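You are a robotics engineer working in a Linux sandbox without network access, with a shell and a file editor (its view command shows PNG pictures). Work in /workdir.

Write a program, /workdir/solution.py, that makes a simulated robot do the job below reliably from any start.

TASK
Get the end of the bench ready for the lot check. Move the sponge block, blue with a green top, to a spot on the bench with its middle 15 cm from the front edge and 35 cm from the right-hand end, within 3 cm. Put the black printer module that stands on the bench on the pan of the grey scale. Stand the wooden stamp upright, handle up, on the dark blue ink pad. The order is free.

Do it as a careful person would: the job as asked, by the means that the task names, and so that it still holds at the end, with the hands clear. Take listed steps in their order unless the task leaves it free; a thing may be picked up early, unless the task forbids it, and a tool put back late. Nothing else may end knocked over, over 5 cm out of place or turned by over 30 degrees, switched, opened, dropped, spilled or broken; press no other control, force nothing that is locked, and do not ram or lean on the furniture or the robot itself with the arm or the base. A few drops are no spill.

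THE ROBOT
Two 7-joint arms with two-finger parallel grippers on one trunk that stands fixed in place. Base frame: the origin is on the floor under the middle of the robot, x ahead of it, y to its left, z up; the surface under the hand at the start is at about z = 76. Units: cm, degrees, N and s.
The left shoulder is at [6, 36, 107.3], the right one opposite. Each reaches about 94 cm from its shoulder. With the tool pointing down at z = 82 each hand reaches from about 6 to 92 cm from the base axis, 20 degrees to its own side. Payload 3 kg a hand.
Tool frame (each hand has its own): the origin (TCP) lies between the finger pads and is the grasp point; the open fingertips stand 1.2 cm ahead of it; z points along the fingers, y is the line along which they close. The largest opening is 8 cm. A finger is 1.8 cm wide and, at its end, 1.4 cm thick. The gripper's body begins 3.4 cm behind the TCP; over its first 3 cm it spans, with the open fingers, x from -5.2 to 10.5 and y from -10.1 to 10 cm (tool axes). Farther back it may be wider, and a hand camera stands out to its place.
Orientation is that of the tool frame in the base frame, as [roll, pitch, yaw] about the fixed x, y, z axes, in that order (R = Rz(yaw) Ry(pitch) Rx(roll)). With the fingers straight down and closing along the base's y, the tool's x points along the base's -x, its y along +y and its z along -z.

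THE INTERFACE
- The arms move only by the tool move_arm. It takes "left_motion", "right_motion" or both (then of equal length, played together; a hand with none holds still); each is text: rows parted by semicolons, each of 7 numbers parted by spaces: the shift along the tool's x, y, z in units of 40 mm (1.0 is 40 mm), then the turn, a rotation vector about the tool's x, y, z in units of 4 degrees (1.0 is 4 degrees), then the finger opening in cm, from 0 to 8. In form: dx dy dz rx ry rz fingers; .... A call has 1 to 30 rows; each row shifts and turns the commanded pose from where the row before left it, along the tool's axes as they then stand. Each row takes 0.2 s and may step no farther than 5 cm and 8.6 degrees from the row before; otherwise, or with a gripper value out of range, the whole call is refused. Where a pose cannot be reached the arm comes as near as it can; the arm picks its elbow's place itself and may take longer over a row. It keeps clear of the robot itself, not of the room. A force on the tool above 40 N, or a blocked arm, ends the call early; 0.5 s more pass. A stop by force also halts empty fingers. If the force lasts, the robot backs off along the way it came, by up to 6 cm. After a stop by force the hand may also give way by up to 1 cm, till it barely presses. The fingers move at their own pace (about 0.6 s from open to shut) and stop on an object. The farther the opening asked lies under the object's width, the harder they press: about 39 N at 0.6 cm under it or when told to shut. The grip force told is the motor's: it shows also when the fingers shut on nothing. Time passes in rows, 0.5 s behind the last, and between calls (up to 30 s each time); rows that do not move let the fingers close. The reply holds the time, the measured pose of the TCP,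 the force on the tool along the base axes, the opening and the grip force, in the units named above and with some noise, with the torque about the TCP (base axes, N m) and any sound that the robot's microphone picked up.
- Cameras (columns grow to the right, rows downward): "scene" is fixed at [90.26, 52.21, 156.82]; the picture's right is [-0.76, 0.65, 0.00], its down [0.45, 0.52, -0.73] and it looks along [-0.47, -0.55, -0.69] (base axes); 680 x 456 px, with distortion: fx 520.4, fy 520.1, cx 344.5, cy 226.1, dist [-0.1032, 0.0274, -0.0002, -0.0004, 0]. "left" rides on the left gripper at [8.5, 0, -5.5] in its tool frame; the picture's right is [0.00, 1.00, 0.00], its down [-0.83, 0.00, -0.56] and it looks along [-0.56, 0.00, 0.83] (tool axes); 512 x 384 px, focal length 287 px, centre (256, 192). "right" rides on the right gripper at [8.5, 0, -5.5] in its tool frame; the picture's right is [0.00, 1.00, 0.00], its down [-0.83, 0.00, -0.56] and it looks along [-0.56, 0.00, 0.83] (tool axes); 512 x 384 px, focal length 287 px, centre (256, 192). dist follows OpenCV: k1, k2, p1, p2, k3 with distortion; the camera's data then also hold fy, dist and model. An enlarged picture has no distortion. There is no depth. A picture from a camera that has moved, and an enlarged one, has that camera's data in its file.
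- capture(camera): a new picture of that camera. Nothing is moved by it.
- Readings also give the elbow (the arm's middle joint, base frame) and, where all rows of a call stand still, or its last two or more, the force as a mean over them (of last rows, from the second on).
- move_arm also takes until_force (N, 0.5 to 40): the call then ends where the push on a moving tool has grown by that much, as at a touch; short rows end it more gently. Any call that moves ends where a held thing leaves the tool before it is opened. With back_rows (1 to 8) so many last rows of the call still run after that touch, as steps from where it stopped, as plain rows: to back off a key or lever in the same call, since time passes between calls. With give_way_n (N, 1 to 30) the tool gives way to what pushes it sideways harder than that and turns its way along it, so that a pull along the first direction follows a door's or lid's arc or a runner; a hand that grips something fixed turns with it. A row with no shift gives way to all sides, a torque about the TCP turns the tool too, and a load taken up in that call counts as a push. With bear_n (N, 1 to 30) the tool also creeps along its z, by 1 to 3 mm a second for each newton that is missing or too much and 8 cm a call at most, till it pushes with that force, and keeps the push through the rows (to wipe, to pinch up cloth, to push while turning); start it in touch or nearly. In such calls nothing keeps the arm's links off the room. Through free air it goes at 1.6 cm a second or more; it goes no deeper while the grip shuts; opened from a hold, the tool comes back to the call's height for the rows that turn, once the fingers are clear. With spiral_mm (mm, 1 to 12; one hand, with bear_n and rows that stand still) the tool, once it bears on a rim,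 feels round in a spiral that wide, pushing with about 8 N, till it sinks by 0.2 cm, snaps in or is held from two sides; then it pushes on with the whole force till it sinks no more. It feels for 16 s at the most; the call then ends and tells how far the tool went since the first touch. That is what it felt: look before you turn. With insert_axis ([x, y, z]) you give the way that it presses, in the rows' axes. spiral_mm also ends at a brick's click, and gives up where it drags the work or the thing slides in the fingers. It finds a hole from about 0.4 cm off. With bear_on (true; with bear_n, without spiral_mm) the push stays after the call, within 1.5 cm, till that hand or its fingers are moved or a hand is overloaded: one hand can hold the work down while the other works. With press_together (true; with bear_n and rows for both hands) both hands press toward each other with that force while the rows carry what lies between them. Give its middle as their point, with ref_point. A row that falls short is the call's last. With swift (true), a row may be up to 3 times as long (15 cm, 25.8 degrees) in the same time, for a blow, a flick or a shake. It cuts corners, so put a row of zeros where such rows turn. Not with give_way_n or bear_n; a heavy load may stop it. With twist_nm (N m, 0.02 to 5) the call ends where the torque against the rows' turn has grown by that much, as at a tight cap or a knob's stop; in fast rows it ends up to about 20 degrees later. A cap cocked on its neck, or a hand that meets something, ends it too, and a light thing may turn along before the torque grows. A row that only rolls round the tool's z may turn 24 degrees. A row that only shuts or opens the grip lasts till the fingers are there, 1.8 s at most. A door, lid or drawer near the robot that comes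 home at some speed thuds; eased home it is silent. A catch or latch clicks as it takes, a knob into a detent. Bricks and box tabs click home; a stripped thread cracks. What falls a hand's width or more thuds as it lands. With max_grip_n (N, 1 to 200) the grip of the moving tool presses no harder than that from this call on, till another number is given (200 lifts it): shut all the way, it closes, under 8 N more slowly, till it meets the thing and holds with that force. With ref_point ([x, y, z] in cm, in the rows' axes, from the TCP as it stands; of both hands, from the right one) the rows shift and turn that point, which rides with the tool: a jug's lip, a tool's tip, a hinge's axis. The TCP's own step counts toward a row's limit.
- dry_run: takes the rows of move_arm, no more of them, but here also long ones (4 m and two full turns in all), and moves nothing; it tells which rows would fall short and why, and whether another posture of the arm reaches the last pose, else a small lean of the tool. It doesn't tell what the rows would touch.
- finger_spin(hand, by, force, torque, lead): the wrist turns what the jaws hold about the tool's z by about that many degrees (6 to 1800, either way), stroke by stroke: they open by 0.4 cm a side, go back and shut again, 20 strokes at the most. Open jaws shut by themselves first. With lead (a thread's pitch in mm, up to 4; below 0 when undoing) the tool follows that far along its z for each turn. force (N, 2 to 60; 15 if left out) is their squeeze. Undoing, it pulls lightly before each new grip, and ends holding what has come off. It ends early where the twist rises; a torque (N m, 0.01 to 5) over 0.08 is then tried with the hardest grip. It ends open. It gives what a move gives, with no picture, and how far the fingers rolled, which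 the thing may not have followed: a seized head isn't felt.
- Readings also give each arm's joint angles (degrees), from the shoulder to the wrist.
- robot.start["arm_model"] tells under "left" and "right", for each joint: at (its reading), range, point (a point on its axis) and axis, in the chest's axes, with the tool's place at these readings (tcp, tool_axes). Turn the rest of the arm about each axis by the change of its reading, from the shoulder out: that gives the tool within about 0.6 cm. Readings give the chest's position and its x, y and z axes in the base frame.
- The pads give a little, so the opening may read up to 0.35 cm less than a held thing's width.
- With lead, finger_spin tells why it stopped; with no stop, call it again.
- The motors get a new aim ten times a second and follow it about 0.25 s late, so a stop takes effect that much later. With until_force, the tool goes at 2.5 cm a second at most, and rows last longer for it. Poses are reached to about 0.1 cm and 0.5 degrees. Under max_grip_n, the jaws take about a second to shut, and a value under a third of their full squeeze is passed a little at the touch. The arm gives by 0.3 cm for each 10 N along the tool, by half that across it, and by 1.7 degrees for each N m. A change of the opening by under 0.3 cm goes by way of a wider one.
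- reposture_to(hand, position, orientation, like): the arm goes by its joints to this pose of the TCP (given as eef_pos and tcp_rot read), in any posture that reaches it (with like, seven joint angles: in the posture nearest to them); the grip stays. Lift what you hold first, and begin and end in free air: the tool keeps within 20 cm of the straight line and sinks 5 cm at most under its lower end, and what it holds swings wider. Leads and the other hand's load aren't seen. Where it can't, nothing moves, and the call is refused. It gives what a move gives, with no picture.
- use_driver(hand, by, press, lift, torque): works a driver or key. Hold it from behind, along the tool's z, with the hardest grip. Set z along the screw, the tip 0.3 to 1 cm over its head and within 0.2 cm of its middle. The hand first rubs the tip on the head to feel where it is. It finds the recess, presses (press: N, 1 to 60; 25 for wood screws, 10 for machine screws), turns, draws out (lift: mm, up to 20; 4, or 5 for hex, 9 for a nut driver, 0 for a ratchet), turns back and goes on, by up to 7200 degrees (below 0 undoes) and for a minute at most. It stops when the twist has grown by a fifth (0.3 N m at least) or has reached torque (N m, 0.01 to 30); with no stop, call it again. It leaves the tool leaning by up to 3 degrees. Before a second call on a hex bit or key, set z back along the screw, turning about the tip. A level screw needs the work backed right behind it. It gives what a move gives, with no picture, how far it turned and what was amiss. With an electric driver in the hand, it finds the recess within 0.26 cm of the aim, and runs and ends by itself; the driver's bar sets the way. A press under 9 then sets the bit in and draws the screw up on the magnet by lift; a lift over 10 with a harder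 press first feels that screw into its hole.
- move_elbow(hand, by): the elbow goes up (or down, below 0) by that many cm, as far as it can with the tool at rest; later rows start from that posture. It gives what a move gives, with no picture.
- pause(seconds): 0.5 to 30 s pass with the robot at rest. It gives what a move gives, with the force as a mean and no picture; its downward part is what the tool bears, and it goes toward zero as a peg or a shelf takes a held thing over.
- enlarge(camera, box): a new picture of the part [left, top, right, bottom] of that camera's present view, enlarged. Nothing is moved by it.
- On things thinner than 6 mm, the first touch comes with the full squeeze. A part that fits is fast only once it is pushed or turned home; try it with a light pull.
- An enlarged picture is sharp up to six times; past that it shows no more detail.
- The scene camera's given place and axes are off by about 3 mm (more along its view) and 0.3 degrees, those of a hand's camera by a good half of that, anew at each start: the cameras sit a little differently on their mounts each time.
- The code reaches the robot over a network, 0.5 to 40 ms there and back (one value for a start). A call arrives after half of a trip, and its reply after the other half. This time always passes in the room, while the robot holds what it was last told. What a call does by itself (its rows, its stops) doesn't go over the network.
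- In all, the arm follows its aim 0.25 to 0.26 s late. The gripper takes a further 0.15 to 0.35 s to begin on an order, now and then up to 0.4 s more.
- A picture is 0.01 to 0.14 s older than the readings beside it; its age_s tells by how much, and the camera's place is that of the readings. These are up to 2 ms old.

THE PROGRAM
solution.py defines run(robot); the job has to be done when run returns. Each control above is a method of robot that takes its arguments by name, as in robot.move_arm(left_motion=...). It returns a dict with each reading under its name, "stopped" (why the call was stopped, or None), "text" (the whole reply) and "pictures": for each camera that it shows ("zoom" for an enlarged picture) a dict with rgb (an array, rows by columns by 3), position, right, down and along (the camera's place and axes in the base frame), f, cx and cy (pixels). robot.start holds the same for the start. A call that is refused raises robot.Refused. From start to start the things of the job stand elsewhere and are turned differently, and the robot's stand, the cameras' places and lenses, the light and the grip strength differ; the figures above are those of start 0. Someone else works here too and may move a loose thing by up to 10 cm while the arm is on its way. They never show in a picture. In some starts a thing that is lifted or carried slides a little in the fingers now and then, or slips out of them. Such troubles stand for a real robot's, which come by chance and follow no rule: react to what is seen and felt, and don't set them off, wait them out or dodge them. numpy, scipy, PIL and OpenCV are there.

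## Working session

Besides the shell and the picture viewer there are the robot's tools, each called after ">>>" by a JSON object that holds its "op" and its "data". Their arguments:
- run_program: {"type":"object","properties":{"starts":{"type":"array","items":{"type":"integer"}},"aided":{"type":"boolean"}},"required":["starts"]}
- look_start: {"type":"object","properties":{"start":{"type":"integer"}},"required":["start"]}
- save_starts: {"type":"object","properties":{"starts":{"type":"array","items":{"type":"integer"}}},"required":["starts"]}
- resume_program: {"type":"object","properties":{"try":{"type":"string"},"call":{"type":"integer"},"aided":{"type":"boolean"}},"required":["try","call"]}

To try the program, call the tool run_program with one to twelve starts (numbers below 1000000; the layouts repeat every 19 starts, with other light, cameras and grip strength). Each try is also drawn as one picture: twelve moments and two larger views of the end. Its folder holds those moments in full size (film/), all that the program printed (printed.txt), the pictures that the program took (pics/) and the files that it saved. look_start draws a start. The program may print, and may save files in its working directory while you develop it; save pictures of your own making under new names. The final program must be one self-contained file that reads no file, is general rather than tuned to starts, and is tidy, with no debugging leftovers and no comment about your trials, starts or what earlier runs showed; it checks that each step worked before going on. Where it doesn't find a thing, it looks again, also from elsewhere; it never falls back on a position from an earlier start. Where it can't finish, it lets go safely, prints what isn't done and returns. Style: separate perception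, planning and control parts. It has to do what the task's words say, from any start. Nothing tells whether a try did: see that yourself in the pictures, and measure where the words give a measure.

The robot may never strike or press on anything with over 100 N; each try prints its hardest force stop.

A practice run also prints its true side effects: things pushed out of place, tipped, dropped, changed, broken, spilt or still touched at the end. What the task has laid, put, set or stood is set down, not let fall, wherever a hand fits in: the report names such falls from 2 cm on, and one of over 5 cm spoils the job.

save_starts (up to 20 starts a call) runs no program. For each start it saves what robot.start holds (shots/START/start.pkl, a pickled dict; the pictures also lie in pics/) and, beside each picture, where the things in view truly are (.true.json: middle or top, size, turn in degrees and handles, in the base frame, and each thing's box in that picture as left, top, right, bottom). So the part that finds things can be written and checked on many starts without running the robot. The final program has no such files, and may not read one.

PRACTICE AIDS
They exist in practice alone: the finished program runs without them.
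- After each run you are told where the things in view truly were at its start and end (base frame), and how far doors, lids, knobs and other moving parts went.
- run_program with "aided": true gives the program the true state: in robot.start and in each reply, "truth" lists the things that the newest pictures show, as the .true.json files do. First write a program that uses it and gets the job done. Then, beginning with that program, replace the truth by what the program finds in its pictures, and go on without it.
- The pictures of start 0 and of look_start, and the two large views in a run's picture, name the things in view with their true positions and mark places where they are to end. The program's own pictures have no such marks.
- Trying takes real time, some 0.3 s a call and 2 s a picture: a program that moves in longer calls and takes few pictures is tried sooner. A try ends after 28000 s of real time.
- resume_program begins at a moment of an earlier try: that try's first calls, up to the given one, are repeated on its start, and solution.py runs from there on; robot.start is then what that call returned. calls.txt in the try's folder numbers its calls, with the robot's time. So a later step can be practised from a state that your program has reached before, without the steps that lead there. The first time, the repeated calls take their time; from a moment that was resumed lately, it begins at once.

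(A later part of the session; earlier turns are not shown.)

>>> {"op": "run_program", "data": {"starts": [170,171,172,173,174,175,176,177,178,179]}}

```text
start 170: the program ran to its end; ended at 223 s after 88 calls; force stops 0; side effects: none; picture: runs/050_start170/film.png
truly, at the start (base frame, cm): sponge middle [64.4, 33.9, 77.6]; packing end top [65.0, 25.0, 76.0], turned -90.0 degrees; tested printer module middle [59.2, 12.2, 77.6], turned 24.0 degrees; kitchen scale pan top [68.8, -20.0, 77.8], turned -90.0 degrees; rubber stamp middle [86.2, 0.2, 79.9], turned 28.0 degrees; ink pad middle [69.5, -2.3, 76.6], turned 140.0 degrees; kitchen scale tare button middle [58.4, -25.5, 77.9], slid to -0.0 (shut 0.0, open 0.2); kitchen scale middle [67.0, -20.0, 76.9], turned -90.0 degrees; lot card middle [73.0, 13.0, 76.0], turned -86.0 degrees; anti-static brush middle [77.9, 47.3, 77.0], turned -10.0 degrees; spray bottle middle [92.0, 27.0, 89.5], turned -110.0 degrees
truly, at the end (base frame, cm): sponge middle [43.0, 0.0, 77.6]; packing end top [65.0, 25.0, 76.0], turned -90.0 degrees; tested printer module middle [69.1, -19.9, 79.4], turned 0.0 degrees; kitchen scale pan top [68.8, -20.0, 77.8], turned -90.0 degrees; rubber stamp middle [69.6, -2.1, 81.1], turned -37.0 degrees; ink pad middle [69.5, -2.3, 76.6], turned 140.0 degrees
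truly, parts that move: kitchen scale tare button slides from 0 (shut) to 2 (open) mm: -0 at the start, -0 to -0 on the way, -0 at the end; spray bottle trigger turns from 0 (shut) to 20 (open) degrees: -0 at the start, -0 to -0 on the way, -0 at the end
The bench is ready for the lot check.

start 171: the program ran to its end; ended at 220 s after 87 calls; force stops 0; side effects: none; picture: runs/050_start171/film.png
truly, at the start (base frame, cm): sponge middle [45.2, 27.2, 77.6]; packing end top [55.0, 10.0, 76.0], turned -90.0 degrees; tested printer module middle [34.4, 6.0, 77.6], turned -152.0 degrees; kitchen scale pan top [58.8, -35.0, 77.8], turned -90.0 degrees; rubber stamp middle [75.4, -18.1, 79.9], turned -121.0 degrees; ink pad middle [81.9, -9.1, 76.6], turned 175.0 degrees; spray bottle trigger middle [83.3, 15.4, 98.5], turned to -0.0 degrees (shut 0.0, open 20.0); kitchen scale tare button middle [48.4, -40.5, 77.9], slid to -0.0 (shut 0.0, open 0.2); kitchen scale middle [57.0, -35.0, 76.9], turned -90.0 degrees; spray bottle middle [82.0, 12.0, 89.5], turned -110.0 degrees; anti-static brush middle [67.8, 32.3, 77.0], turned -10.0 degrees; lot card middle [63.0, -2.0, 76.0], turned -86.0 degrees; emergency stop button middle [73.5, 52.0, 83.8], slid to 0.0 (shut 0.0, open 0.7); reject bin middle [53.5, 51.0, 78.7], turned -90.0 degrees; lamp switch middle [73.3, 56.2, 82.4], turned to 11.0 degrees (shut -11.0, open 11.0); belt speed dial middle [73.3, 59.8, 82.9], turned to 0.0 degrees (shut -70.0, open 70.0)
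truly, at the end (base frame, cm): sponge middle [32.5, -15.2, 77.6]; packing end top [55.0, 10.0, 76.0], turned -90.0 degrees; tested printer module middle [58.5, -35.2, 79.4], turned 150.0 degrees; kitchen scale pan top [58.8, -35.0, 77.8], turned -90.0 degrees; rubber stamp middle [81.7, -9.2, 81.1], turned 179.0 degrees; ink pad middle [81.9, -9.1, 76.6], turned 175.0 degrees; reject bin middle [53.5, 51.0, 78.7], turned -90.0 degrees; kitchen scale tare button middle [48.4, -40.5, 77.9], slid to -0.0 (shut 0.0, open 0.2)
truly, parts that move: spray bottle trigger turns from 0 (shut) to 20 (open) degrees: -0 at the start, -0 to -0 on the way, -0 at the end; kitchen scale tare button slides from 0 (shut) to 2 (open) mm: -0 at the start, -0 to -0 on the way, -0 at the end; emergency stop button slides from 0 (shut) to 7 (open) mm: 0 at the start, 0 to 0 on the way, 0 at the end; lamp switch turns from -11 (shut) to 11 (open) degrees: 11 at the start, 11 to 11 on the way, 11 at the end; belt speed dial turns from -70 (shut) to 70 (open) degrees: 0 at the start, 0 to 0 on the way, 0 at the end
The bench is ready for the lot check.

start 172: the program ran to its end; ended at 219 s after 86 calls; force stops 0; side effects: none; picture: runs/050_start172/film.png
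truly, at the start (base frame, cm): sponge middle [78.1, 29.0, 77.6]; packing end top [65.0, 15.0, 76.0], turned -90.0 degrees; tested printer module middle [44.1, 3.3, 77.6], turned -39.0 degrees; kitchen scale pan top [68.8, -30.0, 77.8], turned -90.0 degrees; rubber stamp middle [85.3, -13.1, 79.9], turned -58.0 degrees; ink pad middle [63.5, -10.2, 76.6], turned 152.0 degrees; kitchen scale tare button middle [58.4, -35.5, 77.9], slid to -0.0 (shut 0.0, open 0.2); kitchen scale middle [67.0, -30.0, 76.9], turned -90.0 degrees; reject bin middle [63.5, 56.0, 78.7], turned -90.0 degrees; passed bin middle [63.5, 76.0, 78.7], turned -90.0 degrees; tester switch middle [63.5, 92.3, 80.4], turned to -11.0 degrees (shut -11.0, open 11.0)
truly, at the end (base frame, cm): sponge middle [42.8, -9.9, 77.6]; packing end top [65.0, 15.0, 76.0], turned -90.0 degrees; tested printer module middle [68.8, -30.0, 79.4], turned -90.0 degrees; kitchen scale pan top [68.8, -30.0, 77.8], turned -90.0 degrees; rubber stamp middle [63.5, -10.2, 81.1], turned -29.0 degrees; ink pad middle [63.5, -10.2, 76.6], turned 152.0 degrees
truly, parts that move: kitchen scale tare button slides from 0 (shut) to 2 (open) mm: -0 at the start, -0 to -0 on the way, -0 at the end; tester switch turns from -11 (shut) to 11 (open) degrees: -11 at the start, -11 to -11 on the way, -11 at the end; spray bottle trigger turns from 0 (shut) to 20 (open) degrees: -0 at the start, -0 to -0 on the way, -0 at the end; emergency stop button slides from 0 (shut) to 7 (open) mm: 0 at the start, 0 to 0 on the way, 0 at the end; lamp switch turns from -11 (shut) to 11 (open) degrees: 11 at the start, 11 to 11 on the way, 11 at the end; belt speed dial turns from -70 (shut) to 70 (open) degrees: 0 at the start, 0 to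 0 on the way, 0 at the end; board belt switch turns from -11 (shut) to 11 (open) degrees: -11 at the start, -11 to -11 on the way, -11 at the end; work belt switch turns from -11 (shut) to 11 (open) degrees: -11 at the start, -11 to -11 on the way, -11 at the end
The bench is ready for the lot check.

start 173: the program ran to its end; ended at 225 s after 90 calls; force stops 0; side effects: none; picture: runs/050_start173/film.png
truly, at the start (base frame, cm): sponge middle [55.0, 19.0, 77.6]; packing end top [65.0, 20.0, 76.0], turned -90.0 degrees; tested printer module middle [42.2, 27.0, 77.6], turned -6.0 degrees; kitchen scale pan top [68.8, -25.0, 77.8], turned -90.0 degrees; rubber stamp middle [84.0, 1.1, 79.9], turned 110.0 degrees; ink pad middle [54.9, -3.1, 76.6], turned -88.0 degrees; kitchen scale middle [67.0, -25.0, 76.9], turned -90.0 degrees; kitchen scale tare button middle [58.4, -30.5, 77.9], slid to -0.0 (shut 0.0, open 0.2); lot card middle [73.0, 8.0, 76.0], turned -86.0 degrees
truly, at the end (base frame, cm): sponge middle [43.0, -5.1, 77.6]; packing end top [65.0, 20.0, 76.0], turned -90.0 degrees; tested printer module middle [68.7, -25.2, 79.4], turned -75.0 degrees; kitchen scale pan top [68.8, -25.0, 77.8], turned -90.0 degrees; rubber stamp middle [54.9, -3.5, 81.1], turned 85.0 degrees; ink pad middle [54.9, -3.1, 76.6], turned -88.0 degrees
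truly, parts that move: kitchen scale tare button slides from 0 (shut) to 2 (open) mm: -0 at the start, -0 to -0 on the way, -0 at the end; spray bottle trigger turns from 0 (shut) to 20 (open) degrees: -0 at the start, -0 to -0 on the way, -0 at the end
The bench is ready for the lot check.

start 174: the program ran to its end; ended at 220 s after 89 calls; force stops 0; side effects: none; picture: runs/050_start174/film.png
truly, at the start (base frame, cm): sponge middle [60.1, 22.3, 77.6]; packing end top [65.0, 20.0, 76.0], turned -90.0 degrees; tested printer module middle [60.1, 8.8, 77.6], turned -110.0 degrees; kitchen scale pan top [68.8, -25.0, 77.8], turned -90.0 degrees; rubber stamp middle [90.8, 4.0, 79.9], turned 22.0 degrees; ink pad middle [73.5, -3.3, 76.6], turned -169.0 degrees; kitchen scale tare button middle [58.4, -30.5, 77.9], slid to -0.0 (shut 0.0, open 0.2); kitchen scale middle [67.0, -25.0, 76.9], turned -90.0 degrees; lot card middle [73.0, 8.0, 76.0], turned -86.0 degrees; anti-static brush middle [77.8, 42.3, 77.0], turned -10.0 degrees; spray bottle trigger middle [93.3, 25.4, 98.5], turned to -0.0 degrees (shut 0.0, open 20.0); reject bin middle [63.5, 61.0, 78.7], turned -90.0 degrees; spray bottle middle [92.0, 22.0, 89.5], turned -110.0 degrees
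truly, at the end (base frame, cm): sponge middle [43.3, -5.2, 77.6]; packing end top [65.0, 20.0, 76.0], turned -90.0 degrees; tested printer module middle [68.9, -24.9, 79.4], turned -135.0 degrees; kitchen scale pan top [68.8, -25.0, 77.8], turned -90.0 degrees; rubber stamp middle [73.6, -3.2, 81.1], turned 25.0 degrees; ink pad middle [73.5, -3.3, 76.6], turned -169.0 degrees
truly, parts that move: kitchen scale tare button slides from 0 (shut) to 2 (open) mm: -0 at the start, -0 to -0 on the way, -0 at the end; spray bottle trigger turns from 0 (shut) to 20 (open) degrees: -0 at the start, -0 to -0 on the way, -0 at the end
The bench is ready for the lot check.

start 175: the program ran to its end; ended at 223 s after 91 calls; force stops 0; side effects: none; picture: runs/050_start175/film.png
truly, at the start (base frame, cm): sponge middle [60.5, 20.3, 77.6]; packing end top [55.0, 10.0, 76.0], turned -90.0 degrees; tested printer module middle [42.9, 21.0, 77.6], turned 136.0 degrees; kitchen scale pan top [58.8, -35.0, 77.8], turned -90.0 degrees; rubber stamp middle [79.6, 1.1, 79.9], turned -20.0 degrees; ink pad middle [67.7, -20.0, 76.6], turned 175.0 degrees; kitchen scale middle [57.0, -35.0, 76.9], turned -90.0 degrees; kitchen scale tare button middle [48.4, -40.5, 77.9], slid to -0.0 (shut 0.0, open 0.2); spray bottle trigger middle [83.3, 15.4, 98.5], turned to -0.0 degrees (shut 0.0, open 20.0); anti-static brush middle [67.9, 32.3, 77.0], turned -10.0 degrees; spray bottle middle [82.0, 12.0, 89.5], turned -110.0 degrees; lot card middle [63.0, -2.0, 76.0], turned -86.0 degrees; reject bin middle [53.5, 51.0, 78.7], turned -90.0 degrees; emergency stop button middle [73.5, 52.0, 83.8], slid to 0.0 (shut 0.0, open 0.7)
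truly, at the end (base frame, cm): sponge middle [32.8, -15.3, 77.6]; packing end top [55.0, 10.0, 76.0], turned -90.0 degrees; tested printer module middle [58.2, -35.0, 79.4], turned 74.0 degrees; kitchen scale pan top [58.8, -35.0, 77.8], turned -90.0 degrees; rubber stamp middle [67.6, -20.3, 81.1], turned -5.0 degrees; ink pad middle [67.7, -20.0, 76.6], turned 175.0 degrees; kitchen scale tare button middle [48.4, -40.5, 77.9], slid to -0.0 (shut 0.0, open 0.2); reject bin middle [53.5, 51.0, 78.7], turned -90.0 degrees
truly, parts that move: kitchen scale tare button slides from 0 (shut) to 2 (open) mm: -0 at the start, -0 to -0 on the way, -0 at the end; spray bottle trigger turns from 0 (shut) to 20 (open) degrees: -0 at the start, -0 to -0 on the way, -0 at the end; emergency stop button slides from 0 (shut) to 7 (open) mm: 0 at the start, 0 to 0 on the way, 0 at the end; lamp switch turns from -11 (shut) to 11 (open) degrees: 11 at the start, 11 to 11 on the way, 11 at the end; belt speed dial turns from -70 (shut) to 70 (open) degrees: 0 at the start, 0 to 0 on the way, 0 at the end
The bench is ready for the lot check.

start 176: the program ran to its end; ended at 214 s after 85 calls; force stops 0; side effects: none; picture: runs/050_start176/film.png
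truly, at the start (base frame, cm): sponge middle [57.7, 8.5, 77.6]; packing end top [65.0, 20.0, 76.0], turned -90.0 degrees; tested printer module middle [37.6, 5.9, 77.6], turned 20.0 degrees; kitchen scale pan top [68.8, -25.0, 77.8], turned -90.0 degrees; rubber stamp middle [86.1, 2.1, 79.9], turned -109.0 degrees; ink pad middle [68.0, -7.3, 76.6], turned -19.0 degrees; spray bottle trigger middle [93.3, 25.4, 98.5], turned to -0.0 degrees (shut 0.0, open 20.0); kitchen scale tare button middle [58.4, -30.5, 77.9], slid to -0.0 (shut 0.0, open 0.2); lot card middle [73.0, 8.0, 76.0], turned -86.0 degrees; spray bottle middle [92.0, 22.0, 89.5], turned -110.0 degrees; anti-static brush middle [77.9, 42.3, 77.0], turned -10.0 degrees; kitchen scale middle [67.0, -25.0, 76.9], turned -90.0 degrees; reject bin middle [63.5, 61.0, 78.7], turned -90.0 degrees; emergency stop button middle [83.5, 62.0, 83.8], slid to 0.0 (shut 0.0, open 0.7)
truly, at the end (base frame, cm): sponge middle [43.3, -5.2, 77.6]; packing end top [65.0, 20.0, 76.0], turned -90.0 degrees; tested printer module middle [68.9, -25.1, 79.4], turned -30.0 degrees; kitchen scale pan top [68.8, -25.0, 77.8], turned -90.0 degrees; rubber stamp middle [68.2, -7.0, 81.1], turned 175.0 degrees; ink pad middle [68.0, -7.3, 76.6], turned -19.0 degrees
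truly, parts that move: spray bottle trigger turns from 0 (shut) to 20 (open) degrees: -0 at the start, -0 to -0 on the way, -0 at the end; kitchen scale tare button slides from 0 (shut) to 2 (open) mm: -0 at the start, -0 to -0 on the way, -0 at the end; emergency stop button slides from 0 (shut) to 7 (open) mm: 0 at the start, 0 to 0 on the way, 0 at the end
The bench is ready for the lot check.

start 177: the program ran to its end; ended at 274 s after 109 calls; force stops 0; side effects: none; picture: runs/050_start177/film.png
truly, at the start (base frame, cm): sponge middle [71.6, 26.4, 77.6]; packing end top [70.0, 25.0, 76.0], turned -90.0 degrees; tested printer module middle [45.0, 18.6, 77.6], turned -162.0 degrees; kitchen scale pan top [73.8, -20.0, 77.8], turned -90.0 degrees; rubber stamp middle [87.3, -5.1, 79.9], turned -120.0 degrees; ink pad middle [61.7, -1.1, 76.6], turned -79.0 degrees; kitchen scale tare button middle [63.4, -25.5, 77.9], slid to -0.0 (shut 0.0, open 0.2); kitchen scale middle [72.0, -20.0, 76.9], turned -90.0 degrees; lot card middle [78.0, 13.0, 76.0], turned -86.0 degrees; spray bottle trigger middle [98.3, 30.4, 98.5], turned to -0.0 degrees (shut 0.0, open 20.0); spray bottle middle [97.0, 27.0, 89.5], turned -110.0 degrees; anti-static brush middle [82.8, 47.3, 77.0], turned -10.0 degrees
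truly, at the end (base frame, cm): sponge middle [47.8, 0.3, 77.6]; packing end top [70.0, 25.0, 76.0], turned -90.0 degrees; tested printer module middle [73.8, -20.3, 79.4], turned 150.0 degrees; kitchen scale pan top [73.8, -20.0, 77.8], turned -90.0 degrees; rubber stamp middle [61.5, -1.1, 81.1], turned -75.0 degrees; ink pad middle [61.7, -1.1, 76.6], turned -79.0 degrees
truly, parts that move: kitchen scale tare button slides from 0 (shut) to 2 (open) mm: -0 at the start, -0 to -0 on the way, -0 at the end; spray bottle trigger turns from 0 (shut) to 20 (open) degrees: -0 at the start, -0 to -0 on the way, -0 at the end; emergency stop button slides from 0 (shut) to 7 (open) mm: 0 at the start, 0 to 0 on the way, 0 at the end
The stamp needs another look: it slipped out of the fingers
The bench is ready for the lot check.

start 178: the program ran to its end; ended at 225 s after 91 calls; force stops 0; side effects: none; picture: runs/050_start178/film.png
truly, at the start (base frame, cm): sponge middle [64.2, 32.1, 77.6]; packing end top [55.0, 20.0, 76.0], turned -90.0 degrees; tested printer module middle [36.2, 24.8, 77.6], turned -80.0 degrees; kitchen scale pan top [58.8, -25.0, 77.8], turned -90.0 degrees; rubber stamp middle [84.0, -8.2, 79.9], turned 91.0 degrees; ink pad middle [74.5, -1.7, 76.6], turned -177.0 degrees; spray bottle trigger middle [83.3, 25.4, 98.5], turned to -0.0 degrees (shut 0.0, open 20.0); spray bottle middle [82.0, 22.0, 89.5], turned -110.0 degrees; lot card middle [63.0, 8.0, 76.0], turned -86.0 degrees; anti-static brush middle [67.9, 42.3, 77.0], turned -10.0 degrees; kitchen scale tare button middle [48.4, -30.5, 77.9], slid to -0.0 (shut 0.0, open 0.2); kitchen scale middle [57.0, -25.0, 76.9], turned -90.0 degrees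; reject bin middle [53.5, 61.0, 78.7], turned -90.0 degrees; emergency stop button middle [73.5, 62.0, 83.8], slid to 0.0 (shut 0.0, open 0.7)
truly, at the end (base frame, cm): sponge middle [32.7, -5.5, 77.6]; packing end top [55.0, 20.0, 76.0], turned -90.0 degrees; tested printer module middle [58.8, -25.2, 79.4], turned -135.0 degrees; kitchen scale pan top [58.8, -25.0, 77.8], turned -90.0 degrees; rubber stamp middle [74.4, -2.2, 81.1], turned -179.0 degrees; ink pad middle [74.5, -1.7, 76.6], turned -177.0 degrees; reject bin middle [53.5, 61.0, 78.7], turned -90.0 degrees
truly, parts that move: spray bottle trigger turns from 0 (shut) to 20 (open) degrees: -0 at the start, -0 to -0 on the way, -0 at the end; kitchen scale tare button slides from 0 (shut) to 2 (open) mm: -0 at the start, -0 to -0 on the way, -0 at the end; emergency stop button slides from 0 (shut) to 7 (open) mm: 0 at the start, 0 to 0 on the way, 0 at the end; belt speed dial turns from -70 (shut) to 70 (open) degrees: 0 at the start, 0 to 0 on the way, 0 at the end; board belt switch turns from -11 (shut) to 11 (open) degrees: -11 at the start, -11 to -11 on the way, -11 at the end
The bench is ready for the lot check.

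start 179: the program ran to its end; ended at 222 s after 88 calls; force stops 0; side effects: none; picture: runs/050_start179/film.png
truly, at the start (base frame, cm): sponge middle [55.5, 33.8, 77.6]; packing end top [55.0, 20.0, 76.0], turned -90.0 degrees; tested printer module middle [58.7, 22.3, 77.6], turned -77.0 degrees; kitchen scale pan top [58.8, -25.0, 77.8], turned -90.0 degrees; rubber stamp middle [80.6, -1.6, 79.9], turned -134.0 degrees; ink pad middle [47.3, -7.3, 76.6], turned 126.0 degrees; kitchen scale middle [57.0, -25.0, 76.9], turned -90.0 degrees; kitchen scale tare button middle [48.4, -30.5, 77.9], slid to -0.0 (shut 0.0, open 0.2); lot card middle [63.0, 8.0, 76.0], turned -86.0 degrees; spray bottle trigger middle [83.3, 25.4, 98.5], turned to -0.0 degrees (shut 0.0, open 20.0); spray bottle middle [82.0, 22.0, 89.5], turned -110.0 degrees; anti-static brush middle [67.9, 42.3, 77.0], turned -10.0 degrees; reject bin middle [53.5, 61.0, 78.7], turned -90.0 degrees
truly, at the end (base frame, cm): sponge middle [32.9, -5.4, 77.6]; packing end top [55.0, 20.0, 76.0], turned -90.0 degrees; tested printer module middle [58.9, -25.1, 79.4], turned -106.0 degrees; kitchen scale pan top [58.8, -25.0, 77.8], turned -90.0 degrees; rubber stamp middle [47.5, -7.1, 81.1], turned -53.0 degrees; ink pad middle [47.3, -7.3, 76.6], turned 126.0 degrees; reject bin middle [53.5, 61.0, 78.7], turned -90.0 degrees
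truly, parts that move: kitchen scale tare button slides from 0 (shut) to 2 (open) mm: -0 at the start, -0 to -0 on the way, -0 at the end; spray bottle trigger turns from 0 (shut) to 20 (open) degrees: -0 at the start, -0 to -0 on the way, -0 at the end; emergency stop button slides from 0 (shut) to 7 (open) mm: 0 at the start, 0 to 0 on the way, 0 at the end; lamp switch turns from -11 (shut) to 11 (open) degrees: 11 at the start, 11 to 11 on the way, 11 at the end; belt speed dial turns from -70 (shut) to 70 (open) degrees: 0 at the start, 0 to 0 on the way, 0 at the end; board belt switch turns from -11 (shut) to 11 (open) degrees: -11 at the start, -11 to -11 on the way, -11 at the end
The bench is ready for the lot check.
```

```bash
cd /workdir; cmp solution.py dev/final_v8.py && cmp solution.py runs/050_start179/solution.py && echo "same as the tried version"
```

```text
same as the tried version
```

>>> {"op": "run_program", "data": {"starts": [180,181,182,183,184,185,186,187,188]}}

```text
start 180: the program ran to its end; ended at 230 s after 89 calls; force stops 0; side effects: none; picture: runs/051_start180/film.png
truly, at the start (base frame, cm): sponge middle [60.0, 45.4, 77.6]; packing end top [60.0, 25.0, 76.0], turned -90.0 degrees; tested printer module middle [43.9, 25.8, 77.6], turned 11.0 degrees; kitchen scale pan top [63.8, -20.0, 77.8], turned -90.0 degrees; rubber stamp middle [71.0, 1.7, 79.9], turned -89.0 degrees; ink pad middle [48.9, 14.2, 76.6], turned 55.0 degrees; kitchen scale middle [62.0, -20.0, 76.9], turned -90.0 degrees; kitchen scale tare button middle [53.4, -25.5, 77.9], slid to -0.0 (shut 0.0, open 0.2); lot card middle [68.0, 13.0, 76.0], turned -86.0 degrees; spray bottle trigger middle [88.3, 30.4, 98.5],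 turned to -0.0 degrees (shut 0.0, open 20.0); anti-static brush middle [72.9, 47.3, 77.0], turned -10.0 degrees; spray bottle middle [87.0, 27.0, 89.5], turned -110.0 degrees; reject bin middle [58.5, 66.0, 78.7], turned -90.0 degrees
truly, at the end (base frame, cm): sponge middle [37.7, -0.2, 77.6]; packing end top [60.0, 25.0, 76.0], turned -90.0 degrees; tested printer module middle [63.9, -20.5, 79.4], turned -30.0 degrees; kitchen scale pan top [63.8, -20.0, 77.8], turned -90.0 degrees; rubber stamp middle [48.9, 14.0, 81.1], turned -131.0 degrees; ink pad middle [48.9, 14.2, 76.6], turned 55.0 degrees
truly, parts that move: kitchen scale tare button slides from 0 (shut) to 2 (open) mm: -0 at the start, -0 to -0 on the way, -0 at the end; spray bottle trigger turns from 0 (shut) to 20 (open) degrees: -0 at the start, -0 to -0 on the way, -0 at the end; emergency stop button slides from 0 (shut) to 7 (open) mm: 0 at the start, 0 to 0 on the way, 0 at the end; lamp switch turns from -11 (shut) to 11 (open) degrees: 11 at the start, 11 to 11 on the way, 11 at the end; belt speed dial turns from -70 (shut) to 70 (open) degrees: 0 at the start, 0 to 0 on the way, 0 at the end; board belt switch turns from -11 (shut) to 11 (open) degrees: -11 at the start, -11 to -11 on the way, -11 at the end; work belt switch turns from -11 (shut) to 11 (open) degrees: -11 at the start, -11 to -11 on the way, -11 at the end
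The bench is ready for the lot check.

start 181: the program ran to its end; ended at 269 s after 107 calls; force stops 0; side effects: none; picture: runs/051_start181/film.png
truly, at the start (base frame, cm): sponge middle [48.9, 25.0, 77.6]; packing end top [65.0, 25.0, 76.0], turned -90.0 degrees; tested printer module middle [38.8, 12.2, 77.6], turned 164.0 degrees; kitchen scale pan top [68.8, -20.0, 77.8], turned -90.0 degrees; rubber stamp middle [82.0, -4.1, 79.9], turned 64.0 degrees; ink pad middle [68.0, 0.7, 76.6], turned 5.0 degrees; kitchen scale tare button middle [58.4, -25.5, 77.9], slid to -0.0 (shut 0.0, open 0.2); kitchen scale middle [67.0, -20.0, 76.9], turned -90.0 degrees; lot card middle [73.0, 13.0, 76.0], turned -86.0 degrees; spray bottle trigger middle [93.3, 30.4, 98.5], turned to -0.0 degrees (shut 0.0, open 20.0); anti-static brush middle [77.9, 47.3, 77.0], turned -10.0 degrees; spray bottle middle [92.0, 27.0, 89.5], turned -110.0 degrees; reject bin middle [63.5, 66.0, 78.7], turned -90.0 degrees
truly, at the end (base frame, cm): sponge middle [42.9, -0.4, 77.6]; packing end top [65.0, 25.0, 76.0], turned -90.0 degrees; tested printer module middle [68.9, -20.1, 79.4], turned 121.0 degrees; kitchen scale pan top [68.8, -20.0, 77.8], turned -90.0 degrees; rubber stamp middle [67.8, 0.7, 81.1], turned 7.0 degrees; ink pad middle [68.0, 0.7, 76.6], turned 5.0 degrees
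truly, parts that move: kitchen scale tare button slides from 0 (shut) to 2 (open) mm: -0 at the start, -0 to -0 on the way, -0 at the end; spray bottle trigger turns from 0 (shut) to 20 (open) degrees: -0 at the start, -0 to -0 on the way, -0 at the end
The stamp needs another look: stopped in row 9 (right hand): the held thing left the tool; the commanded pose is now the measured one
The bench is ready for the lot check.

start 182: the program ran to its end; ended at 222 s after 91 calls; force stops 0; side effects: none; picture: runs/051_start182/film.png
truly, at the start (base frame, cm): sponge middle [50.5, 38.8, 77.6]; packing end top [55.0, 20.0, 76.0], turned -90.0 degrees; tested printer module middle [48.9, 15.8, 77.6], turned -72.0 degrees; kitchen scale pan top [58.8, -25.0, 77.8], turned -90.0 degrees; rubber stamp middle [77.3, -9.3, 79.9], turned -175.0 degrees; ink pad middle [47.7, -3.1, 76.6], turned 73.0 degrees; anti-static brush middle [67.9, 42.3, 77.0], turned -10.0 degrees; kitchen scale middle [57.0, -25.0, 76.9], turned -90.0 degrees; lot card middle [63.0, 8.0, 76.0], turned -86.0 degrees; kitchen scale tare button middle [48.4, -30.5, 77.9], slid to -0.0 (shut 0.0, open 0.2); spray bottle middle [82.0, 22.0, 89.5], turned -110.0 degrees; reject bin middle [53.5, 61.0, 78.7], turned -90.0 degrees; emergency stop button middle [73.5, 62.0, 83.8], slid to 0.0 (shut 0.0, open 0.7)
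truly, at the end (base frame, cm): sponge middle [32.4, -5.4, 77.6]; packing end top [55.0, 20.0, 76.0], turned -90.0 degrees; tested printer module middle [58.8, -24.8, 79.4], turned -120.0 degrees; kitchen scale pan top [58.8, -25.0, 77.8], turned -90.0 degrees; rubber stamp middle [47.6, -3.1, 81.1], turned -107.0 degrees; ink pad middle [47.7, -3.1, 76.6], turned 73.0 degrees; reject bin middle [53.5, 61.0, 78.7], turned -90.0 degrees
truly, parts that move: kitchen scale tare button slides from 0 (shut) to 2 (open) mm: -0 at the start, -0 to -0 on the way, -0 at the end; emergency stop button slides from 0 (shut) to 7 (open) mm: 0 at the start, 0 to 0 on the way, 0 at the end; spray bottle trigger turns from 0 (shut) to 20 (open) degrees: -0 at the start, -0 to -0 on the way, -0 at the end
The bench is ready for the lot check.

start 183: the program ran to its end; ended at 232 s after 89 calls; force stops 0; side effects: none; picture: runs/051_start183/film.png
truly, at the start (base frame, cm): sponge middle [58.4, 33.8, 77.6]; packing end top [65.0, 20.0, 76.0], turned -90.0 degrees; tested printer module middle [47.8, 22.1, 77.6], turned 49.0 degrees; kitchen scale pan top [68.8, -25.0, 77.8], turned -90.0 degrees; rubber stamp middle [91.1, 9.5, 79.9], turned -169.0 degrees; ink pad middle [59.8, -1.5, 76.6], turned 95.0 degrees; kitchen scale middle [67.0, -25.0, 76.9], turned -90.0 degrees; kitchen scale tare button middle [58.4, -30.5, 77.9], slid to -0.0 (shut 0.0, open 0.2); anti-static brush middle [77.9, 42.3, 77.0], turned -10.0 degrees; lot card middle [73.0, 8.0, 76.0], turned -86.0 degrees; spray bottle trigger middle [93.3, 25.4, 98.5], turned to -0.0 degrees (shut 0.0, open 20.0); spray bottle middle [92.0, 22.0, 89.5], turned -110.0 degrees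; reject bin middle [63.5, 61.0, 78.7], turned -90.0 degrees; emergency stop button middle [83.5, 62.0, 83.8], slid to 0.0 (shut 0.0, open 0.7)
truly, at the end (base frame, cm): sponge middle [43.1, -5.1, 77.6]; packing end top [65.0, 20.0, 76.0], turned -90.0 degrees; tested printer module middle [68.8, -24.8, 79.4], turned 0.0 degrees; kitchen scale pan top [68.8, -25.0, 77.8], turned -90.0 degrees; rubber stamp middle [59.9, -1.8, 81.1], turned -116.0 degrees; ink pad middle [59.8, -1.5, 76.6], turned 95.0 degrees
truly, parts that move: kitchen scale tare button slides from 0 (shut) to 2 (open) mm: -0 at the start, -0 to -0 on the way, -0 at the end; spray bottle trigger turns from 0 (shut) to 20 (open) degrees: -0 at the start, -0 to -0 on the way, -0 at the end; emergency stop button slides from 0 (shut) to 7 (open) mm: 0 at the start, 0 to 0 on the way, 0 at the end; lamp switch turns from -11 (shut) to 11 (open) degrees: 11 at the start, 11 to 11 on the way, 11 at the end; belt speed dial turns from -70 (shut) to 70 (open) degrees: 0 at the start, 0 to 0 on the way, 0 at the end
The bench is ready for the lot check.

start 184: the program ran to its end; ended at 223 s after 87 calls; force stops 0; side effects: none; picture: runs/051_start184/film.png
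truly, at the start (base frame, cm): sponge middle [49.6, 22.5, 77.6]; packing end top [60.0, 20.0, 76.0], turned -90.0 degrees; tested printer module middle [46.1, 34.2, 77.6], turned 67.0 degrees; kitchen scale pan top [63.8, -25.0, 77.8], turned -90.0 degrees; rubber stamp middle [83.0, -9.8, 79.9], turned 71.0 degrees; ink pad middle [61.8, -3.9, 76.6], turned 136.0 degrees; kitchen scale middle [62.0, -25.0, 76.9], turned -90.0 degrees; spray bottle trigger middle [88.3, 25.4, 98.5], turned to -0.0 degrees (shut 0.0, open 20.0); anti-static brush middle [72.9, 42.3, 77.0], turned -10.0 degrees; spray bottle middle [87.0, 22.0, 89.5], turned -110.0 degrees; lot card middle [68.0, 8.0, 76.0], turned -86.0 degrees; reject bin middle [58.5, 61.0, 78.7], turned -90.0 degrees; emergency stop button middle [78.5, 62.0, 83.8], slid to 0.0 (shut 0.0, open 0.7)
truly, at the end (base frame, cm): sponge middle [38.2, -5.3, 77.6]; packing end top [60.0, 20.0, 76.0], turned -90.0 degrees; tested printer module middle [63.7, -24.8, 79.4], turned 75.0 degrees; kitchen scale pan top [63.8, -25.0, 77.8], turned -90.0 degrees; ink pad middle [61.8, -3.9, 76.6], turned 136.0 degrees
truly, parts that move: spray bottle trigger turns from 0 (shut) to 20 (open) degrees: -0 at the start, -0 to -0 on the way, -0 at the end; emergency stop button slides from 0 (shut) to 7 (open) mm: 0 at the start, 0 to 0 on the way, 0 at the end; kitchen scale tare button slides from 0 (shut) to 2 (open) mm: -0 at the start, -0 to -0 on the way, -0 at the end; lamp switch turns from -11 (shut) to 11 (open) degrees: 11 at the start, 11 to 11 on the way, 11 at the end; belt speed dial turns from -70 (shut) to 70 (open) degrees: 0 at the start, 0 to 0 on the way, 0 at the end
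The bench is ready for the lot check.

start 185: the program ran to its end; ended at 227 s after 91 calls; force stops 0; side effects: none; picture: runs/051_start185/film.png
truly, at the start (base frame, cm): sponge middle [67.0, 24.2, 77.6]; packing end top [65.0, 20.0, 76.0], turned -90.0 degrees; tested printer module middle [54.6, 23.6, 77.6], turned 103.0 degrees; kitchen scale pan top [68.8, -25.0, 77.8], turned -90.0 degrees; rubber stamp middle [85.2, 1.3, 79.9], turned -159.0 degrees; ink pad middle [58.4, -8.5, 76.6], turned 51.0 degrees; kitchen scale tare button middle [58.4, -30.5, 77.9], slid to -0.0 (shut 0.0, open 0.2); kitchen scale middle [67.0, -25.0, 76.9], turned -90.0 degrees; lot card middle [73.0, 8.0, 76.0], turned -86.0 degrees; anti-static brush middle [77.9, 42.3, 77.0], turned -10.0 degrees
truly, at the end (base frame, cm): sponge middle [43.2, -5.5, 77.6]; packing end top [65.0, 20.0, 76.0], turned -90.0 degrees; tested printer module middle [68.9, -25.1, 79.4], turned 60.0 degrees; kitchen scale pan top [68.8, -25.0, 77.8], turned -90.0 degrees; rubber stamp middle [58.7, -8.6, 81.1], turned -125.0 degrees; ink pad middle [58.4, -8.5, 76.6], turned 51.0 degrees
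truly, parts that move: kitchen scale tare button slides from 0 (shut) to 2 (open) mm: -0 at the start, -0 to -0 on the way, -0 at the end; spray bottle trigger turns from 0 (shut) to 20 (open) degrees: -0 at the start, -0 to -0 on the way, -0 at the end
The bench is ready for the lot check.

start 186: the program ran to its end; ended at 221 s after 87 calls; force stops 0; side effects: none; picture: runs/051_start186/film.png
truly, at the start (base frame, cm): sponge middle [73.7, 28.2, 77.6]; packing end top [65.0, 25.0, 76.0], turned -90.0 degrees; tested printer module middle [37.6, 15.7, 77.6], turned -168.0 degrees; kitchen scale pan top [68.8, -20.0, 77.8], turned -90.0 degrees; rubber stamp middle [73.0, -5.4, 79.9], turned 34.0 degrees; ink pad middle [58.1, 2.8, 76.6], turned 29.0 degrees; kitchen scale tare button middle [58.4, -25.5, 77.9], slid to -0.0 (shut 0.0, open 0.2); spray bottle trigger middle [93.3, 30.4, 98.5], turned to -0.0 degrees (shut 0.0, open 20.0); kitchen scale middle [67.0, -20.0, 76.9], turned -90.0 degrees; lot card middle [73.0, 13.0, 76.0], turned -86.0 degrees; spray bottle middle [92.0, 27.0, 89.5], turned -110.0 degrees; anti-static brush middle [77.9, 47.3, 77.0], turned -10.0 degrees
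truly, at the end (base frame, cm): sponge middle [43.3, -0.1, 77.6]; packing end top [65.0, 25.0, 76.0], turned -90.0 degrees; tested printer module middle [68.8, -19.8, 79.4], turned 135.0 degrees; kitchen scale pan top [68.8, -20.0, 77.8], turned -90.0 degrees; rubber stamp middle [58.0, 2.5, 81.1], turned 27.0 degrees; ink pad middle [58.1, 2.8, 76.6], turned 29.0 degrees
truly, parts that move: kitchen scale tare button slides from 0 (shut) to 2 (open) mm: -0 at the start, -0 to -0 on the way, -0 at the end; spray bottle trigger turns from 0 (shut) to 20 (open) degrees: -0 at the start, -0 to -0 on the way, -0 at the end; emergency stop button slides from 0 (shut) to 7 (open) mm: 0 at the start, 0 to 0 on the way, 0 at the end; lamp switch turns from -11 (shut) to 11 (open) degrees: 11 at the start, 11 to 11 on the way, 11 at the end
The bench is ready for the lot check.

start 187: the program ran to its end; ended at 215 s after 86 calls; force stops 0; side effects: none; picture: runs/051_start187/film.png
truly, at the start (base frame, cm): sponge middle [63.7, 24.4, 77.6]; packing end top [55.0, 20.0, 76.0], turned -90.0 degrees; tested printer module middle [45.1, -5.8, 77.6], turned -173.0 degrees; kitchen scale pan top [58.8, -25.0, 77.8], turned -90.0 degrees; rubber stamp middle [82.1, 11.5, 79.9], turned -12.0 degrees; ink pad middle [60.3, -8.9, 76.6], turned -95.0 degrees; kitchen scale middle [57.0, -25.0, 76.9], turned -90.0 degrees; kitchen scale tare button middle [48.4, -30.5, 77.9], slid to -0.0 (shut 0.0, open 0.2); spray bottle trigger middle [83.3, 25.4, 98.5], turned to -0.0 degrees (shut 0.0, open 20.0); spray bottle middle [82.0, 22.0, 89.5], turned -110.0 degrees; lot card middle [63.0, 8.0, 76.0], turned -86.0 degrees; anti-static brush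 middle [67.9, 42.3, 77.0], turned -10.0 degrees
truly, at the end (base frame, cm): sponge middle [32.8, -5.5, 77.6]; packing end top [55.0, 20.0, 76.0], turned -90.0 degrees; tested printer module middle [58.8, -25.2, 79.4], turned 165.0 degrees; kitchen scale pan top [58.8, -25.0, 77.8], turned -90.0 degrees; rubber stamp middle [60.3, -9.1, 81.1], turned -81.0 degrees; ink pad middle [60.3, -8.9, 76.6], turned -95.0 degrees; reject bin middle [53.5, 61.0, 78.7], turned -90.0 degrees
truly, parts that move: kitchen scale tare button slides from 0 (shut) to 2 (open) mm: -0 at the start, -0 to -0 on the way, -0 at the end; spray bottle trigger turns from 0 (shut) to 20 (open) degrees: -0 at the start, -0 to -0 on the way, -0 at the end; emergency stop button slides from 0 (shut) to 7 (open) mm: 0 at the start, 0 to 0 on the way, 0 at the end; lamp switch turns from -11 (shut) to 11 (open) degrees: 11 at the start, 11 to 11 on the way, 11 at the end
The bench is ready for the lot check.

start 188: the program ran to its end; ended at 224 s after 87 calls; force stops 0; side effects: none; picture: runs/051_start188/film.png
truly, at the start (base frame, cm): sponge middle [50.1, 32.3, 77.6]; packing end top [65.0, 20.0, 76.0], turned -90.0 degrees; tested printer module middle [39.2, 14.3, 77.6], turned 42.0 degrees; kitchen scale pan top [68.8, -25.0, 77.8], turned -90.0 degrees; rubber stamp middle [60.6, -8.4, 79.9], turned 7.0 degrees; ink pad middle [57.3, 1.8, 76.6], turned -88.0 degrees; kitchen scale tare button middle [58.4, -30.5, 77.9], slid to -0.0 (shut 0.0, open 0.2); kitchen scale middle [67.0, -25.0, 76.9], turned -90.0 degrees; lot card middle [73.0, 8.0, 76.0], turned -86.0 degrees; spray bottle trigger middle [93.3, 25.4, 98.5], turned to -0.0 degrees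 (shut 0.0, open 20.0); spray bottle middle [92.0, 22.0, 89.5], turned -110.0 degrees; anti-static brush middle [77.8, 42.3, 77.0], turned -10.0 degrees
truly, at the end (base frame, cm): sponge middle [43.0, -5.6, 77.6]; packing end top [65.0, 20.0, 76.0], turned -90.0 degrees; tested printer module middle [68.9, -25.1, 79.4], turned -15.0 degrees; kitchen scale pan top [68.8, -25.0, 77.8], turned -90.0 degrees; rubber stamp middle [57.6, 1.4, 81.1], turned 91.0 degrees; ink pad middle [57.3, 1.8, 76.6], turned -88.0 degrees
truly, parts that move: kitchen scale tare button slides from 0 (shut) to 2 (open) mm: -0 at the start, -0 to -0 on the way, -0 at the end; spray bottle trigger turns from 0 (shut) to 20 (open) degrees: -0 at the start, -0 to -0 on the way, -0 at the end; emergency stop button slides from 0 (shut) to 7 (open) mm: 0 at the start, 0 to 0 on the way, 0 at the end
The bench is ready for the lot check.
```

View /workdir/runs/051_start184/film.png

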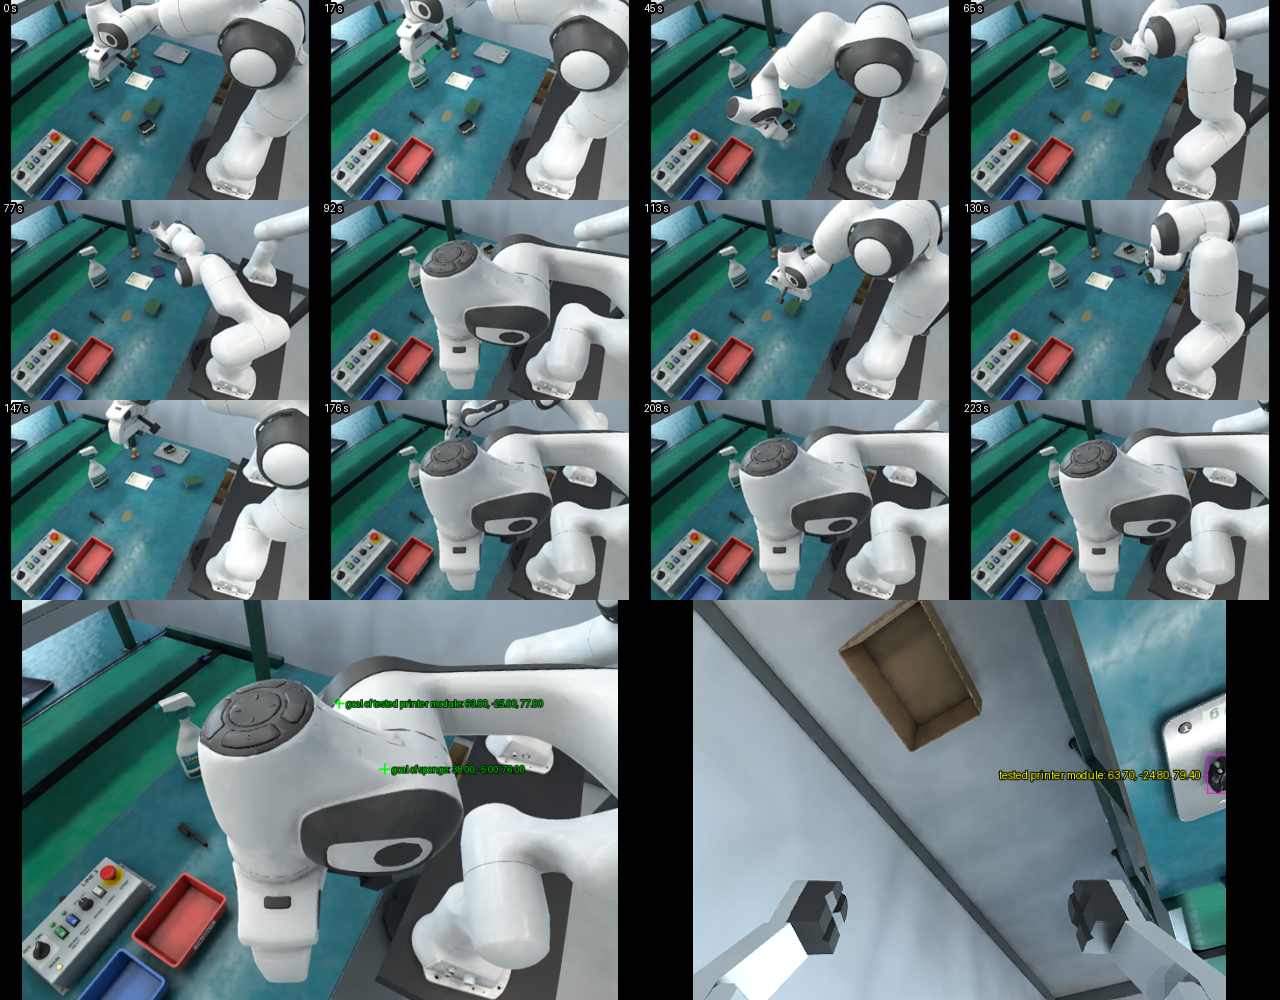

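```bash
cd /workdir; python - <<'E'
import cv2, numpy as np, glob
fs=sorted(glob.glob('/workdir/runs/051_start184/pics/*.png'))[-6:]
ims=[]
for f in fs:
    im=cv2.imread(f); cv2.putText(im,f.split('/')[-1][:-4],(5,25),0,0.8,(0,255,255),2); ims.append(im)
cv2.imwrite('/workdir/dev/o.png',np.vstack([np.hstack(ims[:3]),np.hstack(ims[3:])]))
E
cmp solution.py runs/051_start188/solution.py && echo "final file = tried file"
```

```text
final file = tried file
```

View /workdir/dev/o.png

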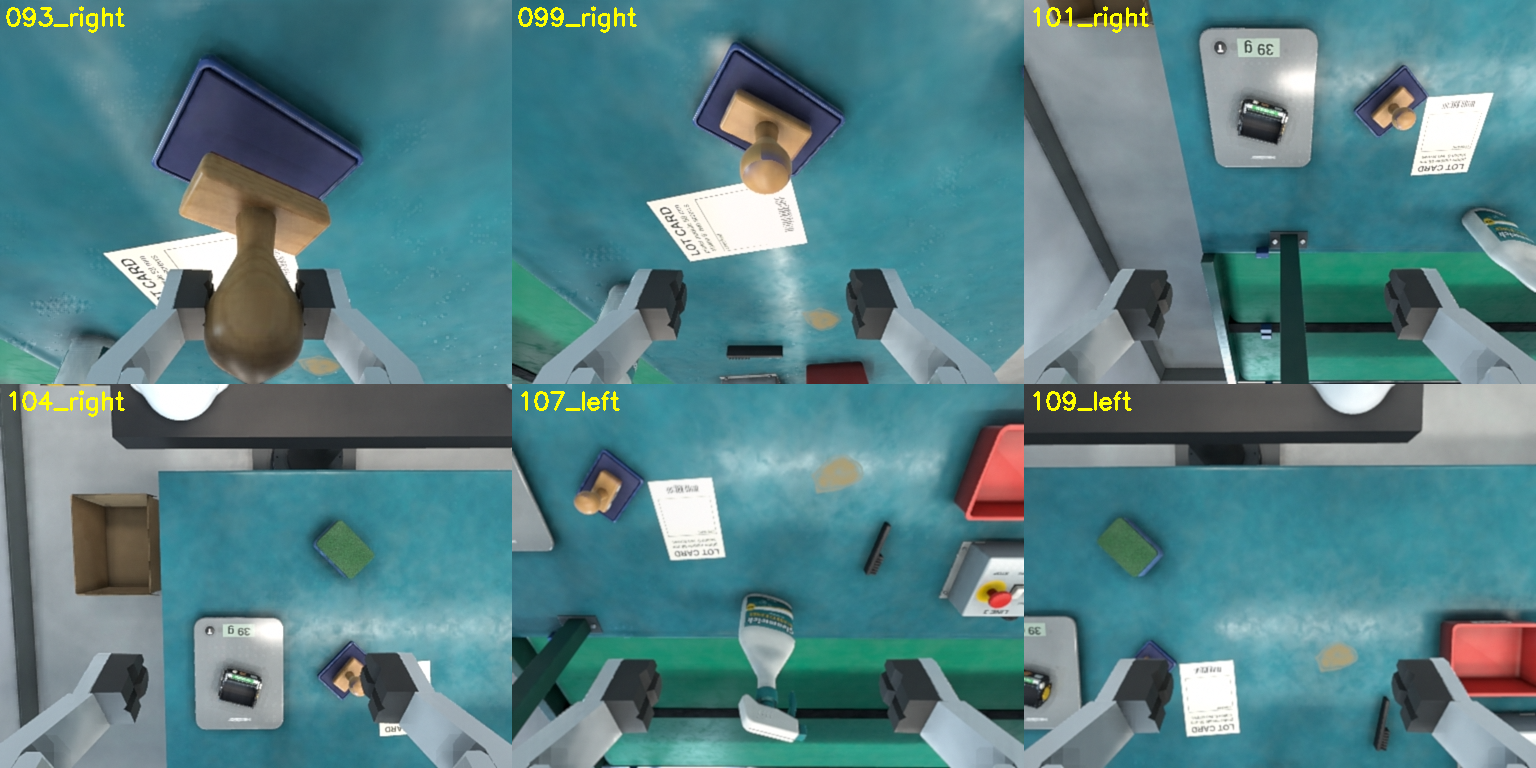

